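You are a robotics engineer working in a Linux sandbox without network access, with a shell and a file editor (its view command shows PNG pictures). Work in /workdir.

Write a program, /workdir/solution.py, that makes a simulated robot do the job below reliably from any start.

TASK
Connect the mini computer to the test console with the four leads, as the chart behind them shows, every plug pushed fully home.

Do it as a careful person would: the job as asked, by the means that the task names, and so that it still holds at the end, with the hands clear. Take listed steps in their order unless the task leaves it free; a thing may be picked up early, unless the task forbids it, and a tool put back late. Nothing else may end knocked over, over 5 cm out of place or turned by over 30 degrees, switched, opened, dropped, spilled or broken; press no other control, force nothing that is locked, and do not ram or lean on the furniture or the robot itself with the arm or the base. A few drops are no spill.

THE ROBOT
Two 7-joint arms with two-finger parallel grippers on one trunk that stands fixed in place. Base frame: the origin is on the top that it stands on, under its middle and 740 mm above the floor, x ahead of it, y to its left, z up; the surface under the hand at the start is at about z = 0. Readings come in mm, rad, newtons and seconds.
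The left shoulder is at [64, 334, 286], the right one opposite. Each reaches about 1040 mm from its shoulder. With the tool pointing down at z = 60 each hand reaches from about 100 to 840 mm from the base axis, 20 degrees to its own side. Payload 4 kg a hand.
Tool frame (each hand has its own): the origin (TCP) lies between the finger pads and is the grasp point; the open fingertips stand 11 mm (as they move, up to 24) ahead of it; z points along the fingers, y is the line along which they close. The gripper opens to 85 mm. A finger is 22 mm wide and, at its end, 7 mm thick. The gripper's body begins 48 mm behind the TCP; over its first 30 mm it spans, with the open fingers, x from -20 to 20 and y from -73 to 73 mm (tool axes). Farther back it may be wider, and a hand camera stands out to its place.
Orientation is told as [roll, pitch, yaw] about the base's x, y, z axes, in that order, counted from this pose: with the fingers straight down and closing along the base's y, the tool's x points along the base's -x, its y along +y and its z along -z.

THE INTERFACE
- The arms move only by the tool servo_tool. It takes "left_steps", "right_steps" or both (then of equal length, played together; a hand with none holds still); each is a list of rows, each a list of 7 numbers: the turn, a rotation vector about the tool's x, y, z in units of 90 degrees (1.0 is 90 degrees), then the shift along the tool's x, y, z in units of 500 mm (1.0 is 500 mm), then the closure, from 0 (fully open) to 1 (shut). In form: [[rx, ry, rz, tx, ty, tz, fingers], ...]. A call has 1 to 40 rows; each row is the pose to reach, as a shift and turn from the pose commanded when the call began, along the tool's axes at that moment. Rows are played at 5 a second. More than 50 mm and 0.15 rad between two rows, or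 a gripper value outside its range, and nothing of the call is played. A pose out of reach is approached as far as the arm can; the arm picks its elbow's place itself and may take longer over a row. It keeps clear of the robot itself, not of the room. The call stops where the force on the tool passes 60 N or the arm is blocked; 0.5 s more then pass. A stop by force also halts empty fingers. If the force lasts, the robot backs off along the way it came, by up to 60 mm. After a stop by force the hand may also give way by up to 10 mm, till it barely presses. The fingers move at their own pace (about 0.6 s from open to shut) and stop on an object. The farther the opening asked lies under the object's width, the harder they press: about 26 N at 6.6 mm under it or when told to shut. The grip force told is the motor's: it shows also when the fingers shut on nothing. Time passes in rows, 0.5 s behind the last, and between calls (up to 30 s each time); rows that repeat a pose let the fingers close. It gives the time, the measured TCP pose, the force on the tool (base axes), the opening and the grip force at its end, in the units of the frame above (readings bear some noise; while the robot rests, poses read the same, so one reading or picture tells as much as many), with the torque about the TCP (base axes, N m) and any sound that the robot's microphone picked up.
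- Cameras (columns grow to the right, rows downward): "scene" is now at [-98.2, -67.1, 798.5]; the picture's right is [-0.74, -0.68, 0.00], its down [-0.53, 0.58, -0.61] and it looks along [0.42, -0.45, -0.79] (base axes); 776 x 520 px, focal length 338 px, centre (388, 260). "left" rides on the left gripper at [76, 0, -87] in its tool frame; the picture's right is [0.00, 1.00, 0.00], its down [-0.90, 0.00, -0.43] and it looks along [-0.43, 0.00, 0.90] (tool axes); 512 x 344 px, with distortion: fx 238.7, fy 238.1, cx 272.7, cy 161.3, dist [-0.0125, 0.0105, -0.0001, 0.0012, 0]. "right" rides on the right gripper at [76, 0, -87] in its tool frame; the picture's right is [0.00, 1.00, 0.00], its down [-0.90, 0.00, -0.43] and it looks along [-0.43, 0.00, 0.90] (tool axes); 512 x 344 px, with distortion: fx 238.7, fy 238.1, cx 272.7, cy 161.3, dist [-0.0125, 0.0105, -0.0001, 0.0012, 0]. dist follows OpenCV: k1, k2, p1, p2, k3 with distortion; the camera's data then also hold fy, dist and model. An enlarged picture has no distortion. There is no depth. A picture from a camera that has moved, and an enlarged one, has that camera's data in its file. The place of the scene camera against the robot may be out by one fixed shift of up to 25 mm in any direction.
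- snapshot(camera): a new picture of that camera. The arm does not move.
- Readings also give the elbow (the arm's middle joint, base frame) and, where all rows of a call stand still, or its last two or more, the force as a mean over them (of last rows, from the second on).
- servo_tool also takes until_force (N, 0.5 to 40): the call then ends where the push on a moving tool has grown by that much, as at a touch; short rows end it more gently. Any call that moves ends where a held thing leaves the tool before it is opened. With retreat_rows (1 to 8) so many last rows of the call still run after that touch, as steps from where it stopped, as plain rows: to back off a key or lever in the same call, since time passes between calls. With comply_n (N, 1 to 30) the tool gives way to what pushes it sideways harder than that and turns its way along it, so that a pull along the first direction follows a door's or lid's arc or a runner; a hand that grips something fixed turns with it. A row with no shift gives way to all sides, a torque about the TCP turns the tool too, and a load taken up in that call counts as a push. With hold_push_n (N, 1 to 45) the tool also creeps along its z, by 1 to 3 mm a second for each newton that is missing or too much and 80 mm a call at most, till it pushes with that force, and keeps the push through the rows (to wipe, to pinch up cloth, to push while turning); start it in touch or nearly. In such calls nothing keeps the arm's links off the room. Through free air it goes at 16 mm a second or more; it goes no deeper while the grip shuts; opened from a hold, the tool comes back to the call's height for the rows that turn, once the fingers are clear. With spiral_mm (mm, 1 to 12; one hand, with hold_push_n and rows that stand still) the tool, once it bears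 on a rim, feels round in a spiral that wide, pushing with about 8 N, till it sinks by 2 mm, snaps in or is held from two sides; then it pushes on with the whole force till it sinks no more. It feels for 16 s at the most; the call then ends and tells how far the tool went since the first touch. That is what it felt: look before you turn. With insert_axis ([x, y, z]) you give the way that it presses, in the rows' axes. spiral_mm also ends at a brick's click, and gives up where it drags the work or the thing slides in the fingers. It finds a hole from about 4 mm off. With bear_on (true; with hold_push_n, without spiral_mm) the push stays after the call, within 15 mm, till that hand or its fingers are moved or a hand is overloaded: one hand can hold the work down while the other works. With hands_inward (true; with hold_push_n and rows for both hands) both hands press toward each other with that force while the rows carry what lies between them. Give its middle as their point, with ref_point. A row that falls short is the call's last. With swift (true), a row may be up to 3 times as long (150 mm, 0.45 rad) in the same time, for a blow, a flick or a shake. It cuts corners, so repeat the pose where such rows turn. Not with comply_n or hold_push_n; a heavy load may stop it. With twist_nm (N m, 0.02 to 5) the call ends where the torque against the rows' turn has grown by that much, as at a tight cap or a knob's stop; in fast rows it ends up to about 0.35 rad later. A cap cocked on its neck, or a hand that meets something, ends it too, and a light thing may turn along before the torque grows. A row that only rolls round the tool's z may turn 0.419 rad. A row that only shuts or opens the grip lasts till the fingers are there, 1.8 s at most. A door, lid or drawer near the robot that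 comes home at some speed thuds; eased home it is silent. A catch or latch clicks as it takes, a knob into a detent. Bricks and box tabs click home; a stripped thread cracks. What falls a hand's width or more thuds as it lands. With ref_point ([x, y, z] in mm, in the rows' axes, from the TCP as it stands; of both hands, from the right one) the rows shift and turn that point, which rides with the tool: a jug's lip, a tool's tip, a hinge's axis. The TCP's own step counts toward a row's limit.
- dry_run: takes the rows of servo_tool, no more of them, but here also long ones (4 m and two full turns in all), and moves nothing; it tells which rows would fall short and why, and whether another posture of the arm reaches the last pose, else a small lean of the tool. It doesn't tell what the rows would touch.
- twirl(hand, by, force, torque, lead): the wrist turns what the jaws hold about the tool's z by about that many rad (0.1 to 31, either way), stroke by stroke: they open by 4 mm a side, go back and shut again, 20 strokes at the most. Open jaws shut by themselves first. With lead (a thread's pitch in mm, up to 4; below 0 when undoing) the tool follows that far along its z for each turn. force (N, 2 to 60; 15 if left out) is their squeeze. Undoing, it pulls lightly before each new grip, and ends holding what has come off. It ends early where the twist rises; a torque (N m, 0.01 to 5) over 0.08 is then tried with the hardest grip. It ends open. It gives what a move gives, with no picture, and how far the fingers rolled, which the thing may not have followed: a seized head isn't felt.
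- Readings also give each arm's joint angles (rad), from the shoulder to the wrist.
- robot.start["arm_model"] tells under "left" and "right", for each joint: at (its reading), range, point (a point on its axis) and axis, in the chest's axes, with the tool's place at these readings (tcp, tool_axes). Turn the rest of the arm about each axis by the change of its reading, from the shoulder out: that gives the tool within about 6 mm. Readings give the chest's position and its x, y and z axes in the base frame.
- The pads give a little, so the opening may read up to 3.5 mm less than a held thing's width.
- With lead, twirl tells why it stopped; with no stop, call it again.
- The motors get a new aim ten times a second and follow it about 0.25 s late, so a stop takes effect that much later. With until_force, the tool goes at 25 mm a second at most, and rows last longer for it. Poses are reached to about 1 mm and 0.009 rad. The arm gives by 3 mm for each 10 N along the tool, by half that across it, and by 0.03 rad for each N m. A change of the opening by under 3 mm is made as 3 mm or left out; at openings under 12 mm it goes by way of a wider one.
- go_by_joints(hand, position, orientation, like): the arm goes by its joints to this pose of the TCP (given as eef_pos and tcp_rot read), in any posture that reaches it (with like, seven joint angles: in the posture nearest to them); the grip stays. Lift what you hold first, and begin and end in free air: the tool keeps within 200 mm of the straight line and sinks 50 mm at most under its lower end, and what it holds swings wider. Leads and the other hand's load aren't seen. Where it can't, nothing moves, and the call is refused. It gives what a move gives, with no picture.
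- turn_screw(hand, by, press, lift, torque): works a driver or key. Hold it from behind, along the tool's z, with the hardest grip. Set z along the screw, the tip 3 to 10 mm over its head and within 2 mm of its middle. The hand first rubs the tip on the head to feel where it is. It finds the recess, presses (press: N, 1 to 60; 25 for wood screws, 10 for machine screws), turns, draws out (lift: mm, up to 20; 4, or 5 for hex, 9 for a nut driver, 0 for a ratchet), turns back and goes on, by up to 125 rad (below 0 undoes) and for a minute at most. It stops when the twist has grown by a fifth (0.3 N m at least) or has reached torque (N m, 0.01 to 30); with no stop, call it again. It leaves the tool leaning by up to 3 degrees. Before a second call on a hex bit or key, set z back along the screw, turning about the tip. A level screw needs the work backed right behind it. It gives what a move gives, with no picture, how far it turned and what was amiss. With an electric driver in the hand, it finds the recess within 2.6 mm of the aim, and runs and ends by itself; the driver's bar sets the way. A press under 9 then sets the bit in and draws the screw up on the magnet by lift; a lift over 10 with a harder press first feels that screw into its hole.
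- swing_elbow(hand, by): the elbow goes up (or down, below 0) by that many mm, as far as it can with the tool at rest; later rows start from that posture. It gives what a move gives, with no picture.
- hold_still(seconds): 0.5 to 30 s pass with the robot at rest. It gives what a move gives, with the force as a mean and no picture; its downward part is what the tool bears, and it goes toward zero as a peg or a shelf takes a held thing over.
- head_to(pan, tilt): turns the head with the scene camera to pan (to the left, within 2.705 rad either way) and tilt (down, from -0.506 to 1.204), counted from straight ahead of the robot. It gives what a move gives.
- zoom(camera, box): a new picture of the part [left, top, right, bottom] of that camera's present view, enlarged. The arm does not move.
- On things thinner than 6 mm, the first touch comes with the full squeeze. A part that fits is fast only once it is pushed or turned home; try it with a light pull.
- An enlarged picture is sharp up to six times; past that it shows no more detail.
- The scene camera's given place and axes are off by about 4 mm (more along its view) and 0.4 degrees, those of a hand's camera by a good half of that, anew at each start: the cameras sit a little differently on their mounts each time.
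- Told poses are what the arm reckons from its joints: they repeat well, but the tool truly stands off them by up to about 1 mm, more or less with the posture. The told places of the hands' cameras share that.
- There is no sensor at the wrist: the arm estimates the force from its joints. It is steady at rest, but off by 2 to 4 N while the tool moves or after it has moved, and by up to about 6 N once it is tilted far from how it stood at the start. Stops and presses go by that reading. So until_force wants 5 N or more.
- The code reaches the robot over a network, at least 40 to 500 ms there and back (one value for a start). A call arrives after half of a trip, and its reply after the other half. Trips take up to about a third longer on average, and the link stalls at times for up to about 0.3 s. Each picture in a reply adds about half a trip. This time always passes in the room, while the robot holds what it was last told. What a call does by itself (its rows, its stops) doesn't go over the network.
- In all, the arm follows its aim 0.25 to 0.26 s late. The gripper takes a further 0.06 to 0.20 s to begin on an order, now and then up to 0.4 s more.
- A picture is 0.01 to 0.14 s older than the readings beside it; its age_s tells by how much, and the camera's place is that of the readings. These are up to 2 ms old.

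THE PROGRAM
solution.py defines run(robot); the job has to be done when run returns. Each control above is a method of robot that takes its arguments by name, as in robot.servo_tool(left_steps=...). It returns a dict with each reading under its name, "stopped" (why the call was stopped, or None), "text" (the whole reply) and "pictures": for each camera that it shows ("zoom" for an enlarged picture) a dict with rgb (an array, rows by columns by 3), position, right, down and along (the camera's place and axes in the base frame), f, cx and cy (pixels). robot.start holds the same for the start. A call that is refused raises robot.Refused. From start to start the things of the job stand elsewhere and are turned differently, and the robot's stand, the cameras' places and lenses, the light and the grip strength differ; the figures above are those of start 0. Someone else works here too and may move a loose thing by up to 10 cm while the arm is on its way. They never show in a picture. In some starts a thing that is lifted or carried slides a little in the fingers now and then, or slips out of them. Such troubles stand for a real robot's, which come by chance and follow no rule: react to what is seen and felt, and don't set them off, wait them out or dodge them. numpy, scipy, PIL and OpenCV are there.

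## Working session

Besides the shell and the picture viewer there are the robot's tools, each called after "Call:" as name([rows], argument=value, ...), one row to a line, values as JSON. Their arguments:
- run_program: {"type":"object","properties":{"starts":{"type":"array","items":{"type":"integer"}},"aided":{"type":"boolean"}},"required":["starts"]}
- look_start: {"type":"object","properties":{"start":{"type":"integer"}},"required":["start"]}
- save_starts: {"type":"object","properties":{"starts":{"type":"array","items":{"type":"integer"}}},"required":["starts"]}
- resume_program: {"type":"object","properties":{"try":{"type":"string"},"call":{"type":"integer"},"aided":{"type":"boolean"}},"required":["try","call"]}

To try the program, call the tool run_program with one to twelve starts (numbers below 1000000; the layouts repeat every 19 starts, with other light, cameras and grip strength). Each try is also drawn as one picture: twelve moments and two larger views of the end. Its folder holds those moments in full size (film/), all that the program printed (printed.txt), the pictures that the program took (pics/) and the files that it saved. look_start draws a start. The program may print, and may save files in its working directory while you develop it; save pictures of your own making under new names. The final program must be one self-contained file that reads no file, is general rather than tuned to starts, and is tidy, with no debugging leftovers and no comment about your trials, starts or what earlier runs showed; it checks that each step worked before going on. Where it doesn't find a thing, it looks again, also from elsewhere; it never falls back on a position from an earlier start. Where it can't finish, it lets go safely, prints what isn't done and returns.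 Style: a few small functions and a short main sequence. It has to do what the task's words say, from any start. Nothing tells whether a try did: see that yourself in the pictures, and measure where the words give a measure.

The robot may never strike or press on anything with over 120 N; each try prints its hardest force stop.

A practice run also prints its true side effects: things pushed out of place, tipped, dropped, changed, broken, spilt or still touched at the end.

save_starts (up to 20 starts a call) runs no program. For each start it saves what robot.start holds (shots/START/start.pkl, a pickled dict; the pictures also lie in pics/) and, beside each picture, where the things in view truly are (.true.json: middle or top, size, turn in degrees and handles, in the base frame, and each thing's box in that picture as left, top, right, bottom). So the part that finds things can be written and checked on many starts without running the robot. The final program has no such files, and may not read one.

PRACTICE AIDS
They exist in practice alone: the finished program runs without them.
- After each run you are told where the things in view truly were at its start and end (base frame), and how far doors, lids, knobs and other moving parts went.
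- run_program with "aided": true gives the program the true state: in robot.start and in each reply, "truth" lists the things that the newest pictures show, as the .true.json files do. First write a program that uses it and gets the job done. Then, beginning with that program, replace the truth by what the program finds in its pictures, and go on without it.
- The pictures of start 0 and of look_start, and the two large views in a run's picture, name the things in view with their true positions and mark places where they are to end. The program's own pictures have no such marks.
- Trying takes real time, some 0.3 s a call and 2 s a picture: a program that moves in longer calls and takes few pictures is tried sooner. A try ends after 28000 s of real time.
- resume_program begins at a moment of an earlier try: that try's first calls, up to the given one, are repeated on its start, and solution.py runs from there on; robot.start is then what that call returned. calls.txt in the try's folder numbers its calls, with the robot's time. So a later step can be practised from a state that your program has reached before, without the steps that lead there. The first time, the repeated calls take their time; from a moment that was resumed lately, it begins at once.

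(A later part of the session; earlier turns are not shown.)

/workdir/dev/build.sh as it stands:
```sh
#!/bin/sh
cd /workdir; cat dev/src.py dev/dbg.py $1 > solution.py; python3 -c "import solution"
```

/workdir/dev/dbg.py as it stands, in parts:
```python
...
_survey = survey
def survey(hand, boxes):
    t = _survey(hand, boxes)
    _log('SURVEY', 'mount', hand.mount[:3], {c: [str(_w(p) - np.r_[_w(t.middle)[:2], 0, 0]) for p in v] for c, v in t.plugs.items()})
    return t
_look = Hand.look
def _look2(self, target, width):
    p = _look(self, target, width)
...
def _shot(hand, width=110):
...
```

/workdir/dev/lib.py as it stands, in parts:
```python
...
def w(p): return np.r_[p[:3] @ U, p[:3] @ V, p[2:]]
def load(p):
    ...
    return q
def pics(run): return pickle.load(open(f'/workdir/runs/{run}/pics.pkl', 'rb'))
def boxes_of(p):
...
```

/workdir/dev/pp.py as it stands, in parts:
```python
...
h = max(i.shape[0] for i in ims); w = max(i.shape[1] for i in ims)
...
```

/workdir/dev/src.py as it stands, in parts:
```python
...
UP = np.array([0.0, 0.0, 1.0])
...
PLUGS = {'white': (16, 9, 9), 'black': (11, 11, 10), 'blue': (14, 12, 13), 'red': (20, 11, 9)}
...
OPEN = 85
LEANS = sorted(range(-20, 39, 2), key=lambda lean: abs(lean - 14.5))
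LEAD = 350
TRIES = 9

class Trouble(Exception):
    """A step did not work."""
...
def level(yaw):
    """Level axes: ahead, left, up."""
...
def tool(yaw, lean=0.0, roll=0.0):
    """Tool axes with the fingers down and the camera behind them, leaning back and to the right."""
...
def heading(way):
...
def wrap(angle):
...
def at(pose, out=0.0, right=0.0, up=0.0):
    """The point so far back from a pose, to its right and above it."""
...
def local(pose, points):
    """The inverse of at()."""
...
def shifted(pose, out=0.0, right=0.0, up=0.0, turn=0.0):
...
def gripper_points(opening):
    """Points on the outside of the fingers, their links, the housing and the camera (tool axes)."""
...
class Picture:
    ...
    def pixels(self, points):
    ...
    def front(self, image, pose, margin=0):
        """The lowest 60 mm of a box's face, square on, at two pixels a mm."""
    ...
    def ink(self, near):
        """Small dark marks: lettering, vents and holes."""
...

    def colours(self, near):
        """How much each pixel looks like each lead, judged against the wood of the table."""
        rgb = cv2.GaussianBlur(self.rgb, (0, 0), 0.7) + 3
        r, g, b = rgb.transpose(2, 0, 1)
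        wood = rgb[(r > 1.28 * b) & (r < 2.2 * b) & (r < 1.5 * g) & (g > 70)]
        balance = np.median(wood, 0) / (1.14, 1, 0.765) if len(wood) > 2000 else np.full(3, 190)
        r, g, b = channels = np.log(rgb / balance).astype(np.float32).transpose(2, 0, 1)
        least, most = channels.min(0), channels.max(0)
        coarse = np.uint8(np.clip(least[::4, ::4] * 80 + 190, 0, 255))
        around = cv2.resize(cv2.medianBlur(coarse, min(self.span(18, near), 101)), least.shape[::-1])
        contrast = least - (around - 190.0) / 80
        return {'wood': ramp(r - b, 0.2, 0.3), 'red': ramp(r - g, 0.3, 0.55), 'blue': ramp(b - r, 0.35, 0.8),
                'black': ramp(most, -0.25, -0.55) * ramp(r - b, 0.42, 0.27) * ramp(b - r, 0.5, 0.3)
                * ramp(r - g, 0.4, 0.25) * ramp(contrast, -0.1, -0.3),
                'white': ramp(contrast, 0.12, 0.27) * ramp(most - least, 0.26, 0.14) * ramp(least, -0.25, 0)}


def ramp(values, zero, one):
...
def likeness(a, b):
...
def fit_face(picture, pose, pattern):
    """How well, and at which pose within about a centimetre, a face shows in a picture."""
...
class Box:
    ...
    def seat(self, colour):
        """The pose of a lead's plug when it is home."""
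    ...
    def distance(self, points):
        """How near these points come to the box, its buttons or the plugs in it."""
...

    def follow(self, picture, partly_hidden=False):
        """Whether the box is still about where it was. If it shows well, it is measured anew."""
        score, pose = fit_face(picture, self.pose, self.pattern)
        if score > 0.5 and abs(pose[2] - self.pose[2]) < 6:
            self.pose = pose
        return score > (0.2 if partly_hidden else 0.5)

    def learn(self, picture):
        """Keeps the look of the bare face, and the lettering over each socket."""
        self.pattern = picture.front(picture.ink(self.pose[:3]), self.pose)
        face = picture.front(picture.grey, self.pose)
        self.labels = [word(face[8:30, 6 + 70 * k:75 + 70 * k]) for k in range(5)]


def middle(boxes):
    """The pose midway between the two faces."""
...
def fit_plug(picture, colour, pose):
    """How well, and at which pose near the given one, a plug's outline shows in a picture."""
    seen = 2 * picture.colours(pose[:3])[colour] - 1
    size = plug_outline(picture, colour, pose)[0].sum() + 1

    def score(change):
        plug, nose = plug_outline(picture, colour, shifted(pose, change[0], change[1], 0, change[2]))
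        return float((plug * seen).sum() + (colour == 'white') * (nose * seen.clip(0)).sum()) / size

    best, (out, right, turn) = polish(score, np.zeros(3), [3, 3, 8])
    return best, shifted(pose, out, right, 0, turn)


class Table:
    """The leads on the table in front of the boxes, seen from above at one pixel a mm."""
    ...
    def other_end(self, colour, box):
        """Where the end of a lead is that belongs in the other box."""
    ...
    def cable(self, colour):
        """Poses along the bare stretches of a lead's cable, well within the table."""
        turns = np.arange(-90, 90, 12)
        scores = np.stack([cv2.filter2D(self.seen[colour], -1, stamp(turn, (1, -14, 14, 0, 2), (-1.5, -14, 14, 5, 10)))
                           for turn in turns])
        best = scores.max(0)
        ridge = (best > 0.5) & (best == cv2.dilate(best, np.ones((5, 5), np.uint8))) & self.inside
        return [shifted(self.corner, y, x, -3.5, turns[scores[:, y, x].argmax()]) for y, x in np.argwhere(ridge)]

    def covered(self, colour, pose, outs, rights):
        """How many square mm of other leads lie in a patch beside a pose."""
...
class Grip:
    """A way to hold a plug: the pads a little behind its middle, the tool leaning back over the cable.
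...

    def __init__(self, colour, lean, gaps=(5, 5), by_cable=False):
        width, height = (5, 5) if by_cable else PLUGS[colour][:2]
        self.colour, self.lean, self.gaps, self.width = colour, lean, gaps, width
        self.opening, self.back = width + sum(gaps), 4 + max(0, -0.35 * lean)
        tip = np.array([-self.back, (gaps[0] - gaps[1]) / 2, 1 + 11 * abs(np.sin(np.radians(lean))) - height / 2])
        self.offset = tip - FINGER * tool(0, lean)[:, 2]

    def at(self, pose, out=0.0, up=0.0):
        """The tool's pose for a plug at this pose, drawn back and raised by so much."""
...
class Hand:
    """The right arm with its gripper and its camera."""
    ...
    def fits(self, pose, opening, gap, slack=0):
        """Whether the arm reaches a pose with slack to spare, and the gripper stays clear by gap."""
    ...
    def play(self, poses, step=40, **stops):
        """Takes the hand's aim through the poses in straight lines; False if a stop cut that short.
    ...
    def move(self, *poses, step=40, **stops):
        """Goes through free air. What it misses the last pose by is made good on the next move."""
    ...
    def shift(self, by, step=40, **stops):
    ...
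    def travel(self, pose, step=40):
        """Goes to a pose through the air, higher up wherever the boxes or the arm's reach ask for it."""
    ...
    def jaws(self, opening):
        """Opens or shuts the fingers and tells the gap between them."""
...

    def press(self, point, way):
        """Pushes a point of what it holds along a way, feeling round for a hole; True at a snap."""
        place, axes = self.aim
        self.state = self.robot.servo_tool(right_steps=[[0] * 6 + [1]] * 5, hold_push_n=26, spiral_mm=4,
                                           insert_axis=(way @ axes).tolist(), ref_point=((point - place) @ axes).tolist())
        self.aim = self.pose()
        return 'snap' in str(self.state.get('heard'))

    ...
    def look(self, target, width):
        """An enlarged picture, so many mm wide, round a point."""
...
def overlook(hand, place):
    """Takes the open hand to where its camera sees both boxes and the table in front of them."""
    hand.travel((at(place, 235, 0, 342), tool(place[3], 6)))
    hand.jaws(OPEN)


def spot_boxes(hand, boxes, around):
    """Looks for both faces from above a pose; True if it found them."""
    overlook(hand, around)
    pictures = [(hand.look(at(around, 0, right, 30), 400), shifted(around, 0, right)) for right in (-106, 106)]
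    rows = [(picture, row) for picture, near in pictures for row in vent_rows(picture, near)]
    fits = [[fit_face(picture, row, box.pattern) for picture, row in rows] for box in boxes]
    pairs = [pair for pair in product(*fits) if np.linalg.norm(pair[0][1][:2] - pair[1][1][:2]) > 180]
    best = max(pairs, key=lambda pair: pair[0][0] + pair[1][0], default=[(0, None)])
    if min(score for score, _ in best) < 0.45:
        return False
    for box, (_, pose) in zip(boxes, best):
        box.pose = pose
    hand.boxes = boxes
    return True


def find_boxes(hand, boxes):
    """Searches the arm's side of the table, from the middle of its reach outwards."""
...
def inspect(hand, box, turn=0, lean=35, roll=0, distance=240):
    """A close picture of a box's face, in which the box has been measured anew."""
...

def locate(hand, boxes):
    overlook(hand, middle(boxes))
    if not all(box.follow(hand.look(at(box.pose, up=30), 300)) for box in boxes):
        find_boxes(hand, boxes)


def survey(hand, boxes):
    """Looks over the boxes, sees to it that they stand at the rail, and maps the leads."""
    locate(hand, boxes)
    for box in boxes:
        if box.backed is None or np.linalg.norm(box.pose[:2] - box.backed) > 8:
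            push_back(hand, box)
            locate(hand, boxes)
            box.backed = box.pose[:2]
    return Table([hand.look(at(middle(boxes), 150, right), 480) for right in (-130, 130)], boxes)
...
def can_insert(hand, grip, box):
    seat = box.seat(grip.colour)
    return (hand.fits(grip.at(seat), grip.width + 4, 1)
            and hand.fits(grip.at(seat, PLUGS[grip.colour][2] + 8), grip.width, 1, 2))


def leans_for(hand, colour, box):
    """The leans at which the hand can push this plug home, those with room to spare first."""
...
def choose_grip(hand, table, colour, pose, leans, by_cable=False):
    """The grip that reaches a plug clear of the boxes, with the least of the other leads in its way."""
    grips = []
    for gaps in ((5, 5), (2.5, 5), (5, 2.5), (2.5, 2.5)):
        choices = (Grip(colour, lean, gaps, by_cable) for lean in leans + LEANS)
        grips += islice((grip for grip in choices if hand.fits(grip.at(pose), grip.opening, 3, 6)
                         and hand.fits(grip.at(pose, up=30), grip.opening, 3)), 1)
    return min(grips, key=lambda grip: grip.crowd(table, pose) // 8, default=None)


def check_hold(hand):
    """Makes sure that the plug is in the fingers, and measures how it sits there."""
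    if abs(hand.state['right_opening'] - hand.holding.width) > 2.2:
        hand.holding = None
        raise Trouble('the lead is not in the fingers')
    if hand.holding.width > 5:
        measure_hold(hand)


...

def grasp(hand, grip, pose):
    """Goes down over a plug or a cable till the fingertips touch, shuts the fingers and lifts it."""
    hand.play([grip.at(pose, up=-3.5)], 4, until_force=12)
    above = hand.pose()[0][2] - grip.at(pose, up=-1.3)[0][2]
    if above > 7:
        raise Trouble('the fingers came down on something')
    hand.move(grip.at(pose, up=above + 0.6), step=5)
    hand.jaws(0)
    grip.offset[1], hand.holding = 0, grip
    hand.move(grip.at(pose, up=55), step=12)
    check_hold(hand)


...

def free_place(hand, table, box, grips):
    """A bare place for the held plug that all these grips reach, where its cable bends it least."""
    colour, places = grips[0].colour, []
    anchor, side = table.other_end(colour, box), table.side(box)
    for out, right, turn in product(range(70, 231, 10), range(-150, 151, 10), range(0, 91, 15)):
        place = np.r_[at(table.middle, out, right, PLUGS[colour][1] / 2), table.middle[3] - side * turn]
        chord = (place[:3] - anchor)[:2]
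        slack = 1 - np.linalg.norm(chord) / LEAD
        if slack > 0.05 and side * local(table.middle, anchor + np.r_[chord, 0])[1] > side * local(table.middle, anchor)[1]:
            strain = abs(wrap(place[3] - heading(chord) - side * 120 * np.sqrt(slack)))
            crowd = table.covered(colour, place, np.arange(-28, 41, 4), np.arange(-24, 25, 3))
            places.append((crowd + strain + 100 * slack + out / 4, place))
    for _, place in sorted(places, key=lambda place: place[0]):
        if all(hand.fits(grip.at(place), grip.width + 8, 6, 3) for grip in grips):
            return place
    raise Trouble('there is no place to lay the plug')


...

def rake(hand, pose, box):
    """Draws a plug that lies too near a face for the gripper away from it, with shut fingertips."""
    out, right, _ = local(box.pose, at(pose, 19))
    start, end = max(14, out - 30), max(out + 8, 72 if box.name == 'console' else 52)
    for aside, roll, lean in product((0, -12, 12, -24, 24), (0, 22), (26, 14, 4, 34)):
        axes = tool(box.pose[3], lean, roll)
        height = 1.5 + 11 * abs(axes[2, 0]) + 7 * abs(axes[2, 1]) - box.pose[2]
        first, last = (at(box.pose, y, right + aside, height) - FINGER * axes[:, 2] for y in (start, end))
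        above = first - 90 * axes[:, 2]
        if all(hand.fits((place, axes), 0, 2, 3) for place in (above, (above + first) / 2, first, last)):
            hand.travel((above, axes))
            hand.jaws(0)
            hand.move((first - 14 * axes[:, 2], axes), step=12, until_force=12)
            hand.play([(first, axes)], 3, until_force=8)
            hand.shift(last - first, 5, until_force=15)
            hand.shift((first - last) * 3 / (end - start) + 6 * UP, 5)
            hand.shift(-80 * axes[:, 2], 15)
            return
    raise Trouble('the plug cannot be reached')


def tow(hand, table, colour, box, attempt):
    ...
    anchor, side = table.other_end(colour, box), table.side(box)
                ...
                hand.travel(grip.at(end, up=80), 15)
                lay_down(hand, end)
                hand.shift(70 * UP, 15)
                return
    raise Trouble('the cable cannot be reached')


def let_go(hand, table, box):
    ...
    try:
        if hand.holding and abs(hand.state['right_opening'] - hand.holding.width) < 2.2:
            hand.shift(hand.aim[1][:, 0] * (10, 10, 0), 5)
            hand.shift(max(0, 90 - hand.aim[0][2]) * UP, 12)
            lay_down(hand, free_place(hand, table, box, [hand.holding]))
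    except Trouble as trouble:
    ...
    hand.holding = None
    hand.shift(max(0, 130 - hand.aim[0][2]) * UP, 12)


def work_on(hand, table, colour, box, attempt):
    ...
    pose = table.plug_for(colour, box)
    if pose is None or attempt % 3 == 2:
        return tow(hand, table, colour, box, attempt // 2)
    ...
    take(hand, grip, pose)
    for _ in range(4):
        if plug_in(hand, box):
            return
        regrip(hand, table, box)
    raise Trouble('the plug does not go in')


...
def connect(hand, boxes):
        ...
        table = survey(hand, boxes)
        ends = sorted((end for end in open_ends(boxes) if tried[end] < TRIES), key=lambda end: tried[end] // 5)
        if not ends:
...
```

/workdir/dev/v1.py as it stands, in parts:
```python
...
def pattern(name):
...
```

```bash
cd /workdir && grep -h "fit_plug" runs/017_start50/log.txt | awk -F'[][ ]' '$2==82||$2==93||$2==418||$2==123' | cut -c1-150; awk -F'[][ ]' '$2>=102 && $2<=111' runs/017_start42/log.txt | cut -c1-190; python3 dev/pp.py 017_start50 /tmp/a.png 4 0.55 79,82,120,123,414,418,436,451; python3 - <<'E'
import sys; sys.path.insert(0,'dev')
from lib import *
class H(Hand):
    def __init__(s): pass
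for run,n in (('017_start42',266),('017_start42',329),('017_start50',265),('017_start50',346)):
    p=[p for p in pics(run) if p['n']<=n][-1]; B=boxes_of(p); h=H(); h.boxes=B
    b=B[1]; print(run,n,w(b.pose),b.home,b.wanted)
    for lean in (-4,4,8,14,22,30):
        g=Grip('red',lean); pl,ax=g.at(b.seat('red'))
        print(lean, round(b.distance(pl+gripper_points(24)@ax.T),1), round(b.distance(pl+gripper_points(20)@ax.T),1), end=' | ')
    print()
E
```

```text
[82 134s] < fit_plug (0.43,[ 450.2 -102.1    4.5  120.3])  white [ 450.7 -100.6    4.5  116.8]
[93 152s] < fit_plug (0.37,[ 447.9 -101.6    4.5  119.6])  white [ 450.4 -100.2    4.5  115.8]
[123 206s] < fit_plug (0.57,[ 520.7 -206.     4.5  380.3])  white [ 519.  -205.8    4.5  379.2]
[418 727s] < fit_plug (0.39,[ 512.8 -148.2    4.5  121.9])  white [ 517.4 -142.9    4.5  125. ]
[102 192s] > plug_in  computer
[103 196s]    . 10 [ 523.8 -121.5   74.3] [14.1 -0.2 45. ] F [-1.9 -0.5  0.1] op 16.4 23.0 
[105 198s]    . 4 [523.5 -66.9  86.6] [14.1 -0.2 44.6] F [ 0.8 -2.   1.9] op 16.0 22.3 
[106 198s] < fit_face (0.62,[488.8 -19.8   1.8  44.6])  [489.  -18.5   2.3  44.7] 
[107 201s]    . 5 [524.  -64.9  58.4] [14.1  0.3 44.6] F [ 0.1 -1.4  1.3] op 16.0 22.7 
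[108 202s]    . 3 [523.5 -57.8  58. ] [14.1  0.3 44.6] F [-0.1 -1.9  0. ] op 16.0 23.0 
[109 221s]    . 5 [529.1 -47.   64.8] [13.1  2.2 44.9] F [-8.6 -9.1 -5.9] op 16.0 22.8 {'the right tool went since the first touch': '[5.8, -2.2, 5.9]'}
[109 221s] < press False   
[110 223s]    . 9 [534.9 -72.2  67.7] [14.1  1.2 44.7] F [-2.8  2.  -0.1] op 16.0 22.8 
[111 223s] > regrip   computer
[111 223s] > lay_down  [477.  -91.3   4.5  90.7]
[(79, 'survey'), (82, 'take'), (120, 'survey'), (123, 'take'), (414, 'survey'), (418, 'take'), (436, 'survey'), (451, 'survey')] (190, 282, 3)
017_start42 266 [700.2 -17.8   1.2  44.6] {'white', 'blue', 'black'} {'red': 1, 'blue': 2, 'black': 0, 'white': 3}
-4 0.0 0.0 | 4 0.7 0.8 | 8 0.7 2.7 | 14 0.7 2.7 | 22 0.7 2.7 | 30 0.7 2.6 | 
017_start42 329 [700.2 -18.1   0.7  44.6] {'white', 'blue', 'black'} {'red': 1, 'blue': 2, 'black': 0, 'white': 3}
-4 0.0 0.0 | 4 0.8 0.8 | 8 1.0 2.8 | 14 0.8 2.7 | 22 0.7 2.7 | 30 0.7 2.7 | 
017_start50 265 [701.5 -19.1   1.2  45.1] {'white', 'blue', 'black'} {'red': 1, 'blue': 2, 'black': 0, 'white': 3}
-4 0.0 0.0 | 4 0.7 0.8 | 8 0.7 2.7 | 14 0.7 2.7 | 22 0.7 2.7 | 30 0.7 2.6 | 
017_start50 346 [701.5 -18.8   0.6  45. ] {'white', 'blue', 'black'} {'red': 1, 'blue': 2, 'black': 0, 'white': 3}
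-4 0.0 0.0 | 4 0.8 0.8 | 8 1.1 2.8 | 14 0.9 2.8 | 22 0.7 2.7 | 30 0.7 2.7 | 
```

View /tmp/a.png

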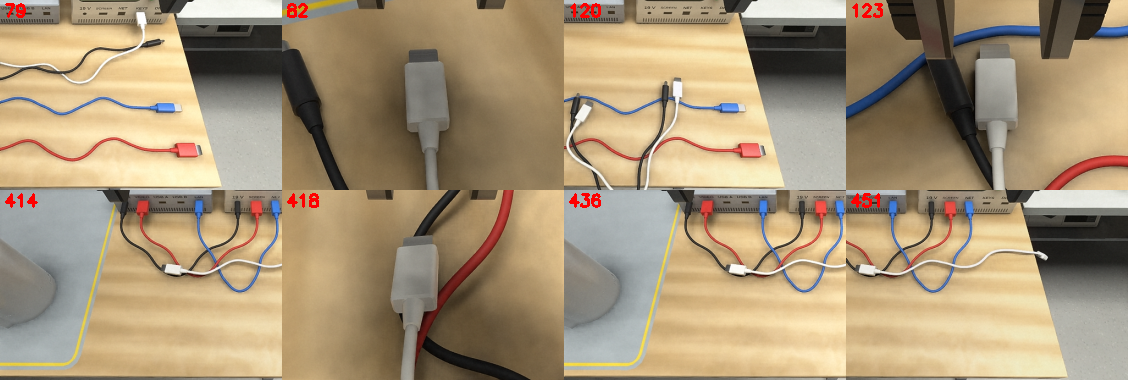

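```bash
cd /workdir && awk -F'[][ ]' '($2>=68 && $2<=74) || ($2>=101 && $2<=114)' runs/017_start50/log.txt | grep -v -E 'fit_|SURV'| cut -c1-170; python3 dev/pp.py 017_start50 /tmp/a.png 2 0.9 100,101,119,120
```

```text
[68 106s]    . 5 [736.2 -68.3  58.8] [22.1  0.1 45.1] F [0.9 0.5 1. ] op 15.9 40.4 
[69 108s]    . 3 [736.2 -62.1  58.5] [22.1  0.1 44.6] F [-0.5 -0.4 -0.9] op 15.9 40.4 
[70 116s]    . 5 [736.5 -40.9  59.5] [20.4  0.2 44.3] F [-0.2 -2.3  0.6] op 15.9 40.8 {'stopped': 'stopped in row 5 (right hand): it sank and bears again, or i', 'the rig
[70 116s] < press True   
[71 117s]    . 4 [736.5 -40.9  59.5] [20.4  0.2 44.3] F [ 0.  -0.8  0.2] op 19.6 0.0 
[72 119s]    . 5 [736.4 -42.7  89.7] [20.4  0.2 44.3] F [ 0.7  0.6 -1.9] op 19.6 0.2 
[73 120s]    . 3 [736.5 -68.1 159.6] [20.4  0.1 44.2] F [-1.1  0.6 -0.3] op 19.6 0.0 
[74 123s]    . 9 [ 594.8 -254.3  342. ] [ 6.2  0.  44.9] F [ 0.6 -0.7 -1.9] op 19.6 0.0 
[101 161s] > work_on   white computer 2
[101 161s] > tow   white computer 1
[102 168s]    . 12 [ 485.6 -111.4   76.7] [ 14.2   0.2 123.2] F [ 0.2 -0.8 -0.3] op 85.2 0.0 
[103 170s]    . 4 [ 485.7 -111.7   76.8] [ 14.2   0.1 123. ] F [ 0.2 -0.8 -0.2] op 18.8 0.0 
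[104 173s]    . 4 [ 486.1 -111.7   38.9] [ 13.8   0.2 123.1] F [-1.  -1.4  1.2] op 18.8 0.0 
[105 174s]    . 5 [ 486.3 -111.1   25.8] [ 13.7   0.1 123.1] F [ 1.1 -1.9  8.9] op 18.8 0.1 
[106 176s]    . 2 [ 486.2 -111.2   28.1] [ 14.1   0.  123.1] F [ 0.6 -2.1 -1.2] op 18.8 0.0 
[107 177s]    . 4 [ 486.3 -111.1   28.1] [ 14.1   0.  123.1] F [ 0.6 -2.1 -1.1] op 2.8 41.1 
[108 179s]    . 6 [ 486.1 -111.2   82.1] [ 14.    0.  123.2] F [ 0.6  0.5 -2.6] op 2.8 40.7 
[109 181s]    . 4 [ 486.5 -111.3  137. ] [ 14.    0.  123.2] F [-0.1 -1.5 -1.5] op 2.8 40.9 
[110 184s]    . 11 [ 554.5 -230.9  106.6] [ 13.9   0.2 125.2] F [-0.3  0.3 -2. ] op 3.2 41.0 
[110 184s] > lay_down  [ 545.8 -229.1    2.5  125.1]
[111 185s]    . 3 [ 554.6 -230.7   71.9] [ 13.9  -0.3 125.2] F [-0.8  1.8 -1.2] op 3.2 41.1 
[112 188s]    . 11 [ 555.6 -230.7   26.5] [ 14.    0.1 125.1] F [0.8 0.4 3.4] op 2.8 40.7 {'stopped': 'stopped in row 11 (right hand): the force on the tool change', 'sto
[113 190s]    . 4 [ 555.5 -230.7   26.4] [ 14.    0.1 125.1] F [0.3 0.6 1.4] op 12.0 0.5 
[114 192s]    . 6 [ 555.6 -230.9   96. ] [ 13.9   0.1 125.1] F [ 0.6  0.1 -1.6] op 12.0 0.4 
[(100, 'survey'), (101, 'survey'), (119, 'survey'), (120, 'survey')] (311, 461, 3)
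```

View /tmp/a.png

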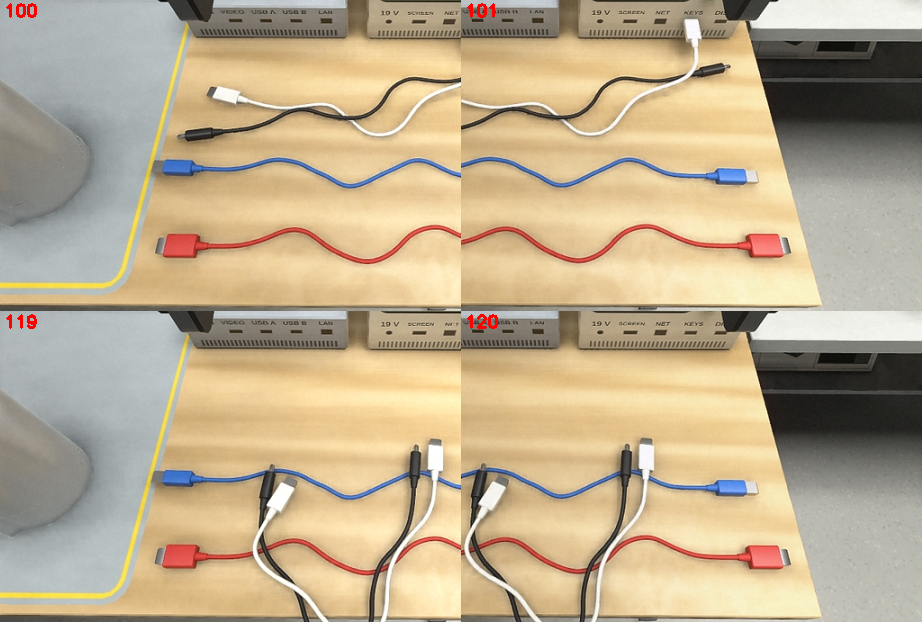

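```bash
cd /workdir && awk -F'[][ ]' '($2>=114 && $2<=119)' runs/017_start50/log.txt | grep -v -E 'fit_p|SURV'| cut -c1-170; grep -o "^\[70 .*" runs/017_start50/log.txt | head -1 | cut -c100-400; python3 dev/pp.py 017_start50 /tmp/a.png 2 0.6 117,118; ls runs/017_start50/film runs/017_start50/pics | head -30 | tr '\n' ' '
```

```text
[114 192s]    . 6 [ 555.6 -230.9   96. ] [ 13.9   0.1 125.1] F [ 0.6  0.1 -1.6] op 12.0 0.4 
[115 195s]    . 12 [ 596.4 -253.9  342. ] [ 6.  -0.2 45.4] F [-0.8  1.7 -0.8] op 12.0 0.0 {'heard': 'pop, thud'}
[116 197s]    . 4 [ 596.4 -253.8  341.7] [ 6.  -0.1 45.4] F [-0.8  1.7 -0.9] op 85.2 0.1 
[117 197s] < fit_face (0.93,[489.  -18.9   0.8  45.1])  [488.9 -19.    0.6  45.1] 
[118 197s] < fit_face (0.94,[701.8 -18.8   0.7  45.2])  [701.6 -18.9   0.4  45.2] 
stopped in row 5 (right hand): it sank and bears again, or i', 'the right tool went since the first touch': '[6.0, 6.1, 0.3]', 'heard': 'snap', 'stopped in row 5 (right hand)': 'it sank and bears again, or is held from two sides; the comm'}
[(117, '<genexpr>'), (118, '<genexpr>')] (208, 307, 3)
runs/017_start50/film: 00_0s.png 01_37s.png 02_59s.png 03_96s.png 04_141s.png 05_198s.png 06_247s.png 07_342s.png 08_472s.png 09_617s.png 10_685s.png 11_781s.png  runs/017_start50/pics: 000_left.json 000_left.png 000_right.json 000_right.png 000_scene.json 000_scene.png 003_zoom.json 003_zoom.png 004_zoom.json 004_zoom.png 008_zoom.json 008_zoom.png 009_zoom.json 009_zoom.png 012_zoom.json 
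```

```bash
cd /workdir && grep -E -o "^\[[0-9]+ .*heard': '[a-z, ]*(pop|thud)[a-z, ]*'" runs/*/log.txt | sed -E "s/ .*heard/ heard/" | tr '\n' ';' | cut -c1-1500; echo; cat > dev/t21.py <<'E'
from lib import *
from collections import defaultdict
S=defaultdict(list)
for run in ('017_start38','017_start42','017_start45','017_start50'):
    for p in pics(run):
        if p['by'] in ('<genexpr>','plug_in') and p['n']%3==0 or p['by']=='plug_in':
            B=boxes_of(p); b=min(B,key=lambda b:np.linalg.norm(b.pose[:3]-p['target']))
            s,pose=fit_face(load(p),b.pose,b.pattern)
            S[p['by'],b.name,len(b.home)].append((round(s,2),round(float(np.linalg.norm(pose[:3]-b.pose[:3])),1)))
for k in sorted(S): print(k,'min',min(S[k]),'max',max(S[k]),'maxshift',max(x[1] for x in S[k]),len(S[k]))
E
cd dev; python3 t21.py; python3 - <<'E'
import sys; sys.path.insert(0,'/workdir/dev')
from lib import *
P={p['n']:p for p in pics('017_start50')}
for n in (82,418,57):
    q=load(P[n]); t=P[n]['target']; x,y=q.pixels(t).astype(int)
    rgb = cv2.GaussianBlur(q.rgb, (0, 0), 0.7) + 3
    r, g, b = rgb.transpose(2, 0, 1)
    wood = rgb[(r > 1.28 * b) & (r < 2.2 * b) & (r < 1.5 * g) & (g > 70)]
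    balance = np.median(wood, 0) / (1.14, 1, 0.765)
    ch=np.log(rgb/balance); np.set_printoptions(precision=2)
    print(n,balance,'plug',ch[y,x],'side',ch[y,x+70],ch[y,x-70],q.colours(t)['white'][y,x])
E
```

```text
runs/017_start50/log.txt:[115 heard': 'pop, thud';

('<genexpr>', 'computer', 0) min (np.float64(0.92), 0.5) max (np.float64(0.98), 0.2) maxshift 1.0 9
('<genexpr>', 'computer', 1) min (np.float64(0.83), 0.4) max (np.float64(0.9), 0.8) maxshift 13.5 5
('<genexpr>', 'computer', 2) min (np.float64(0.75), 0.2) max (np.float64(0.79), 0.5) maxshift 2.4 10
('<genexpr>', 'computer', 3) min (np.float64(0.64), 0.5) max (np.float64(0.66), 0.6) maxshift 0.6 5
('<genexpr>', 'console', 0) min (np.float64(0.94), 0.2) max (np.float64(0.98), 0.3) maxshift 0.3 4
('<genexpr>', 'console', 1) min (np.float64(0.82), 0.5) max (np.float64(0.94), 0.2) maxshift 10.6 5
('<genexpr>', 'console', 2) min (np.float64(0.69), 0.2) max (np.float64(0.75), 0.5) maxshift 2.9 5
('<genexpr>', 'console', 3) min (np.float64(0.55), 0.1) max (np.float64(0.72), 0.3) maxshift 0.4 4
('<genexpr>', 'console', 4) min (np.float64(0.47), 2.2) max (np.float64(0.59), 0.6) maxshift 2.2 5
('plug_in', 'computer', 0) min (np.float64(0.51), 1.8) max (np.float64(0.62), 8.3) maxshift 8.3 5
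('plug_in', 'computer', 1) min (np.float64(0.39), 2.0) max (np.float64(0.69), 1.4) maxshift 2.3 5
('plug_in', 'computer', 2) min (np.float64(0.29), 13.9) max (np.float64(0.55), 2.1) maxshift 13.9 3
('plug_in', 'console', 0) min (np.float64(0.66), 1.3) max (np.float64(0.69), 1.0) maxshift 2.4 4
('plug_in', 'console', 1) min (np.float64(0.6), 1.6) max (np.float64(0.75), 1.3) maxshift 1.6 4
('plug_in', 'console', 2) min (np.float64(0.42), 1.9) max (np.float64(0.57), 1.3) maxshift 1.9 4
('plug_in', 'console', 3) min (np.float64(0.31), 1.7) max (np.float64(0.45), 1.3) maxshift 1.7 4
82 [129.03 125.01 117.65] plug [-0.05 -0.03 -0.02] side [-0.3  -0.46 -0.76] [-0.01 -0.12 -0.36] 0.78967893
418 [146.45 141.53 133.97] plug [-0.15 -0.13 -0.14] side [-0.27 -0.38 -0.61] [-0.5  -0.66 -1.01] 0.40545762
57 [179.15 175.66 167.02] plug [0.19 0.21 0.21] side [ 0.12 -0.02 -0.27] [ 0.04 -0.1  -0.35] 1.0
```

```bash
cd /workdir && grep -h -A0 -E "fit_face \(0.62" runs/017_start{38,45,50}/log.txt | cut -c1-120 | head -5; cat > dev/t22.py <<'E'
from lib import *
import inspect, textwrap
code=textwrap.dedent(inspect.getsource(Picture.colours))
def variant(a,b):
    d=dict(src.__dict__); exec(code.replace(a,b),d); return d['colours']
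V_={'old':Picture.colours,'dim':variant('ramp(least, -0.25, 0)','ramp(least, -0.45, -0.2)'),'none':variant(' * ramp(least, -0.25, 0)','')}
R={k:[] for k in V_}
for f in sorted(glob.glob('/workdir/runs/0*/pics.pkl')):
    run=f.split('/')[-2]
    for p in pickle.load(open(f,'rb')):
        if p['by']!='take': continue
        log=[l for l in open(f.replace('pics.pkl','log.txt')) if l.startswith(f"[{p['n']} ") and 'fit_plug' in l and ' white ' in l]
        if not log: continue
        yaw=float(log[0].rsplit('[',1)[1].strip(']\n').split()[-1])
        q=load(p)
        for k,c in V_.items():
            Picture.colours=c
            s,pose=fit_plug(q,'white',np.r_[p['target'],yaw]); R[k].append((s,*w(pose)[[0,1,3]]))
for k in R:
    a=np.array(R[k]); d=np.abs(a-np.array(R['old']))[:,1:]
    print(k,len(a),np.round(np.sort(a[:,0])[:12],2).tolist(),'diff',np.percentile(d,(50,90,100),axis=0).round(1).tolist())
E
cd dev; time python3 t22.py
```

```text
[4 4s] < fit_face (0.62,[617.8  26.1   4.2  44.8])  [622.8  28.1   0.   43.5] 
--
[263 428s] < fit_face (0.62,[488.2 -18.4   1.2  44.9])  [493.  -17.2   0.   46.3] 
old 30 [0.31, 0.37, 0.39, 0.43, 0.48, 0.57, 0.58, 0.61, 0.62, 0.62, 0.65, 0.69] diff [[0.0, 0.0, 0.0], [0.0, 0.0, 0.0], [0.0, 0.0, 0.0]]
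dim 30 [0.53, 0.61, 0.63, 0.64, 0.67, 0.67, 0.68, 0.71, 0.71, 0.73, 0.73, 0.75] diff [[0.1, 0.0, 0.1], [1.1, 0.5, 0.3], [4.0, 3.4, 0.9]]
none 30 [0.53, 0.61, 0.63, 0.64, 0.67, 0.67, 0.68, 0.71, 0.73, 0.73, 0.73, 0.75] diff [[0.1, 0.0, 0.1], [1.3, 0.6, 0.3], [4.2, 3.4, 0.5]]
real	0m8.769s
user	0m7.599s
sys	0m1.060s
```

```bash
cd /workdir && cat > dev/t23.py <<'E'
from lib import *
from collections import defaultdict
S=defaultdict(list)
for run in ('017_start38','017_start42','017_start45','017_start50'):
    for p in pics(run):
        if p['by'] in ('<genexpr>',) and p['boxes'][0]['wanted']:
            B=boxes_of(p); b=min(B,key=lambda b:np.linalg.norm(b.pose[:3]-p['target']))
            q=load(p); s,pose=fit_face(q,b.pose,b.pattern); face=q.front(q.ink(pose[:3]),pose)
            for c,k in b.wanted.items():
                part=np.s_[32:68,10+70*k:70+70*k]
                home=c in b.home and not (run=='017_start50' and c=='white' and p['n']>115)
                S[c,home].append(round(likeness(face[part],b.pattern[part]),2))
for k in sorted(S): print(k,len(S[k]),sorted(S[k])[:4],sorted(S[k])[-4:])
E
cat > dev/t24.py <<'E'
from lib import *
import inspect, textwrap
code=textwrap.dedent(inspect.getsource(Picture.colours))
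d=dict(src.__dict__); exec(code.replace('ramp(least, -0.25, 0)','ramp(least, -0.45, -0.2)'),d)
old=Picture.colours; src.PLUGS_=PLUGS
n=0
for run in ('017_start38','017_start42','017_start45','017_start50'):
    P=[p for p in pics(run) if p['by']=='survey']
    for a,b in list(zip(P[::2],P[1::2]))[:6]:
        out=[]
        for c in (old,d['colours']):
            Picture.colours=c
            B=boxes_of(b)
            for x in B: x.home=x.home|{'red','blue','black'}
            t=Table([load(a),load(b)],B); out.append(([w(p).round() for p in t.plugs['white']], int(t.taken['white'].sum())))
        if len(out[0][0])!=len(out[1][0]) or any(np.abs(x-y).max()>3 for x,y in zip(out[0][0],out[1][0])) or abs(out[0][1]-out[1][1])>300: print(run,b['n'],out)
        n+=1
print(n)
E
cd dev; python3 t23.py & python3 t24.py; wait
```

```text
('black', False) 84 [0.21, 0.37, 0.41, 0.46] [1.0, 1.0, 1.0, 1.0]
('black', True) 74 [0.06, 0.11, 0.14, 0.15] [0.53, 0.53, 0.53, 0.54]
('blue', False) 88 [0.98, 0.98, 0.98, 0.99] [1.0, 1.0, 1.0, 1.0]
('blue', True) 70 [-0.51, -0.51, -0.51, -0.51] [-0.07, -0.05, -0.04, -0.02]
('red', False) 131 [0.96, 0.96, 0.96, 0.96] [0.99, 0.99, 0.99, 0.99]
('red', True) 27 [-0.4, -0.4, -0.39, -0.39] [-0.05, -0.05, -0.04, -0.01]
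('white', False) 71 [0.99, 0.99, 0.99, 0.99] [1.0, 1.0, 1.0, 1.0]
('white', True) 87 [-0.42, -0.42, -0.42, -0.42] [-0.33, -0.32, -0.32, -0.32]
017_start38 54 [([array([730., -21.,   4., 321.])], 3197), ([array([730., -21.,   4., 321.])], 3783)]
017_start38 67 [([array([731., -57.,   4., 311.])], 3205), ([array([731., -57.,   4., 311.])], 3777)]
017_start38 92 [([array([420., -48.,   4., 102.])], 3037), ([array([420., -48.,   4., 102.])], 3556)]
017_start38 136 [([], 2811), ([], 3127)]
017_start38 161 [([], 2623), ([], 3025)]
017_start38 176 [([], 2723), ([], 3066)]
017_start42 137 [([], 2769), ([], 3112)]
017_start42 173 [([], 2752), ([], 3061)]
017_start42 207 [([], 2436), ([], 2833)]
017_start45 102 [([array([454., -97.,   4., 105.])], 3295), ([array([454., -97.,   4., 104.])], 3621)]
017_start45 127 [([], 2836), ([], 3156)]
017_start45 186 [([], 2723), ([], 3025)]
017_start50 54 [([array([ 443., -101.,    4.,  132.]), array([ 779., -117.,    4.,  326.])], 3658), ([array([ 443., -101.,    4.,  132.]), array([ 779., -117.,    4.,  326.])], 4232)]
017_start50 79 [([array([ 451., -101.,    4.,  117.])], 3036), ([array([ 451., -101.,    4.,  117.])], 3666)]
017_start50 90 [([array([ 450., -100.,    4.,  116.])], 3100), ([array([ 450., -100.,    4.,  117.])], 3534)]
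017_start50 101 [([array([ 451., -101.,    4.,  117.])], 3062), ([array([ 451., -101.,    4.,  117.])], 3533)]
017_start50 120 [([array([ 519., -206.,    4.,  379.])], 2958), ([array([ 519., -206.,    4.,  379.])], 3390)]
017_start50 133 [([array([ 519., -205.,    4.,  379.])], 2804), ([array([ 518., -206.,    4.,  380.])], 3320)]
24
```

```bash
cd /workdir && python3 - <<'E'
s=open('dev/src.py').read()
def rep(a,b,n=1):
    global s
    assert s.count(a)==n,(s.count(a),a)
    s=s.replace(a,b)
def cut(a,b,new):
    global s
    i=s.index(a); j=s.index(b,i); s=s[:i]+new+s[j:]
rep('''    def colours(self, near):
        """How much each pixel looks like each lead, judged against the wood of the table."""''','''    def colours(self, near, shade=0.0):
        """How much each pixel looks like each lead, judged against the wood; white may be dimmed by shade."""''')
rep("ramp(least, -0.25, 0)}","ramp(least + shade, -0.25, 0)}")
rep("seen = 2 * picture.colours(pose[:3])[colour] - 1","seen = 2 * picture.colours(pose[:3], shade=0.2)[colour] - 1")
cut("    def follow(self, picture, partly_hidden=False):","    def learn(self",'''    def least_score(self):
        """How well the face has to show, with the plugs that hide parts of it."""
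        return 0.45 - 0.045 * len(self.home)

    def follow(self, picture):
        """Measures the box anew near its last pose; False if it isn't there."""
        score, pose = fit_face(picture, self.pose, self.pattern)
        found = score > self.least_score() and abs(pose[2] - self.pose[2]) < 6
        self.pose = pose if found else self.pose
        return found

    def check_plugs(self, picture):
        """Strikes off the plugs whose sockets show bare again."""
        face = picture.front(picture.ink(self.pose[:3]), self.pose)
        for colour in sorted(self.home):
            socket = np.s_[32:68, 10 + 70 * self.wanted[colour]:70 + 70 * self.wanted[colour]]
            if likeness(face[socket], self.pattern[socket]) > 0.8:
                print(f'The {colour} lead has come out of the {self.name}.')
                self.home.remove(colour)

''')
rep('''    def __init__(self, colour, lean, gaps=(5, 5), by_cable=False):''','''    def __init__(self, colour, lean, gaps=(5, 5), by_cable=False, ahead=0.0):''')
rep("width + sum(gaps), 4 + max(0, -0.35 * lean)","width + sum(gaps), 4 + max(0, -0.35 * lean) - ahead")
rep('''    def press(self, point, way):''','''    def loosen(self):
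        """Lets go for a moment, so that what it holds settles on the table."""
        loose = 1 - (self.state['right_opening'] + 4) / OPEN
        self.state = self.robot.servo_tool(right_steps=[[0] * 6 + [loose]] + [[0] * 6 + [1]] * 3)

    def press(self, point, way):''')
rep('''    hand.travel((at(place, 235, 0, 342), tool(place[3], 6)))
    hand.jaws(OPEN)
''','''    if hand.opening < OPEN and hand.fits(hand.pose(), OPEN, 3):
        hand.jaws(OPEN)
    hand.travel((at(place, 235, 0, 342), tool(place[3], 6)))
    if hand.opening < OPEN:
        hand.jaws(OPEN)
''')
rep('''    overlook(hand, around)
    pictures''','''    try:
        overlook(hand, around)
    except Trouble:
        return False
    pictures''')
rep("    if min(score for score, _ in best) < 0.45:","    if any(score < box.least_score() for box, (score, _) in zip(boxes, best)):")
cut("def locate(hand, boxes):","def survey(",'''def locate(hand, boxes):
    """Measures both boxes anew, and sees whether their plugs are still in."""
    for _ in range(3):
        overlook(hand, middle(boxes))
        pictures = [hand.look(at(box.pose, up=30), 300) for box in boxes]
        if all(box.follow(picture) for box, picture in zip(boxes, pictures)):
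            for box, picture in zip(boxes, pictures):
                box.check_plugs(picture)
            return
        find_boxes(hand, boxes)
    raise Trouble('the boxes cannot be made out')


''')
rep('''    return (hand.fits(grip.at(seat), grip.width + 4, 1)
            and hand''','''    return (hand.fits(grip.at(seat), grip.width, 1.5)
            and hand''')
rep("choices = (Grip(colour, lean, gaps, by_cable) for lean in leans + LEANS)","choices = (Grip(colour, lean, gaps, by_cable, 4 * (lean > max(leans, default=90)))\n                   for lean in leans + LEANS)")
cut("def check_hold(hand):","def grasp(",'''def check_hold(hand):
    if abs(hand.state['right_opening'] - hand.holding.width) > 2.6:
        hand.holding = None
        raise Trouble('the lead is not in the fingers')


''')
cut("def free_place(hand","def rake(",'''def free_place(hand, table, box, grip):
    """A bare place for the held plug that this grip reaches, where its cable bends it least."""
    anchor, side, places = table.other_end(grip.colour, box), table.side(box), []
    for out, right, turn in product(range(70, 231, 10), range(-150, 151, 10), range(0, 91, 15)):
        place = np.r_[at(table.middle, out, right, PLUGS[grip.colour][1] / 2), table.middle[3] - side * turn]
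        chord = (place[:3] - anchor)[:2]
        slack = 1 - np.linalg.norm(chord) / LEAD
        if slack > 0.08 and side * right > side * local(table.middle, anchor)[1]:
            strain = abs(wrap(place[3] - heading(chord) - side * 120 * np.sqrt(slack)))
            crowd = table.covered(grip.colour, place, np.arange(-32, 41, 4), np.arange(-24, 25, 3))
            places.append((crowd + strain + 100 * slack + out / 4, place))
    for _, place in sorted(places, key=lambda place: place[0]):
        if hand.fits(grip.at(place), grip.width + 8, 6, 3):
            return place
    raise Trouble('there is no place to lay the plug')


def lay_down(hand, place):
    """Lays down what the hand holds. The fingers open gradually, for the cable is springy."""
    grip = hand.holding
    hand.travel(grip.at(place, up=45), 20)
    hand.play([grip.at(place, up=-1)], 5, until_force=8)
    hand.jaws(grip.width + 8)
    hand.holding = None


def clear_off(hand):
    """Lifts the hand off the table and opens it wide, so that nothing stays hanging in it."""
    hand.shift(max(0, 45 - hand.aim[0][2]) * UP, 8)
    if hand.fits(hand.aim, 50, 2):
        hand.jaws(50)
    hand.shift(max(0, 140 - hand.aim[0][2]) * UP, 15)


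def regrip(hand, table, box):
    """Turns the held plug in the fingers to a lean that suits its socket, by pressing it flat on the table."""
    leans = leans_for(hand, hand.holding.colour, box)
    if not leans:
        raise Trouble('the socket cannot be reached')
    grip = Grip(hand.holding.colour, leans[0])
    place = free_place(hand, table, box, grip)
    hand.travel(grip.at(place, up=45), 20)
    hand.move(grip.at(place, up=25), step=10, until_force=12)
    hand.play([grip.at(place, up=-7)], 2.5, until_force=30)
    hand.holding = grip
    hand.move(grip.at(place, up=0.3), step=4)
    hand.loosen()
    hand.move(grip.at(place, up=55), step=12)
    check_hold(hand)


def plug_in(hand, box):
    """Takes the held plug to its socket and pushes it home; False if that needs a new grip."""
    grip = hand.holding
    if not can_insert(hand, grip, box):
        return False
    seat, nose = box.seat(grip.colour), PLUGS[grip.colour][2]
    hand.travel(grip.at(seat, nose + 70, 15), 20)
    hand.travel(grip.at(seat, nose + 20, 28), 20)
    check_hold(hand)
    if fit_face(hand.look(at(box.pose, up=30), 230), box.pose, box.pattern)[0] < box.least_score() / 2:
        raise Trouble(f'the {box.name} is not where it was')
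    hand.move(grip.at(seat, nose + 16), step=8, until_force=12)
    hand.play([grip.at(seat, nose + 5)], 4, until_force=8)
    if not hand.press(at(seat, -14), level(seat[3])[:, 0]):
        hand.shift(at(seat, nose + 20) - seat[:3], 4)
        check_hold(hand)
        return False
    hand.jaws(grip.width + 4)
    hand.holding = None
    box.home.add(grip.colour)
    hand.shift(at(seat, 2, 0, 30) - seat[:3], 8)
    hand.shift(at(seat, 25, 0, 70) - seat[:3])
    return True


''')
rep('''                lay_down(hand, end)
                hand.shift(70 * UP, 15)
''','''                lay_down(hand, end)
                clear_off(hand)
''')
rep("grip.width) < 2.2:\n" if False else "hand.holding.width) < 2.2:","hand.holding.width) < 2.6:")
rep("free_place(hand, table, box, [hand.holding])","free_place(hand, table, box, hand.holding)")
rep("    hand.shift(max(0, 130 - hand.aim[0][2]) * UP, 12)\n","    clear_off(hand)\n")
rep("if pose is None or attempt % 3 == 2:","if pose is None or attempt % 4 == 3:")
rep("    for _ in range(4):\n        if plug_in(hand, box):\n            return\n        regrip(hand, table, box)\n    raise Trouble('the plug does not go in')",
    "    regrips = 0\n    while not plug_in(hand, box):\n        if regrips == 2:\n            raise Trouble('the plug does not go in')\n        regrip(hand, table, box)\n        regrips += 1")
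rep("TRIES = 9","TRIES = 12"); rep("tried[end] // 5","tried[end] // 6")
rep('''        ridge = (best > 0.5) & (best == cv2.dilate(best, np.ones((5, 5), np.uint8))) & self.inside
        return [shifted(self.corner, y, x, -3.5, turns[scores[:, y, x].argmax()]) for y, x in np.argwhere(ridge)]
''','''        ridge = (best > 0.5) & (best == cv2.dilate(best, np.ones((5, 5), np.uint8))) & self.inside
        poses = [shifted(self.corner, y, x, -3.5, turns[scores[:, y, x].argmax()]) for y, x in np.argwhere(ridge)]
        return [pose for pose in poses if all(np.linalg.norm(pose[:2] - plug[:2]) > 42 for plug in self.plugs[colour])]
''')
open('dev/src.py','w').write(s)
d=open('dev/dbg.py').read()
d=d.replace("_look = Hand.look\n","""_check_hold = check_hold
def check_hold(hand):
    if hand.holding.width > 5: _shot(hand, 72)
    _check_hold(hand)
_look = Hand.look
""")
open('dev/dbg.py','w').write(d)
E
sh dev/build.sh; grep -n "travel(hand.holding\|def travel" dev/src.py
```

```text
513:    def travel(self, pose, step=40):
```

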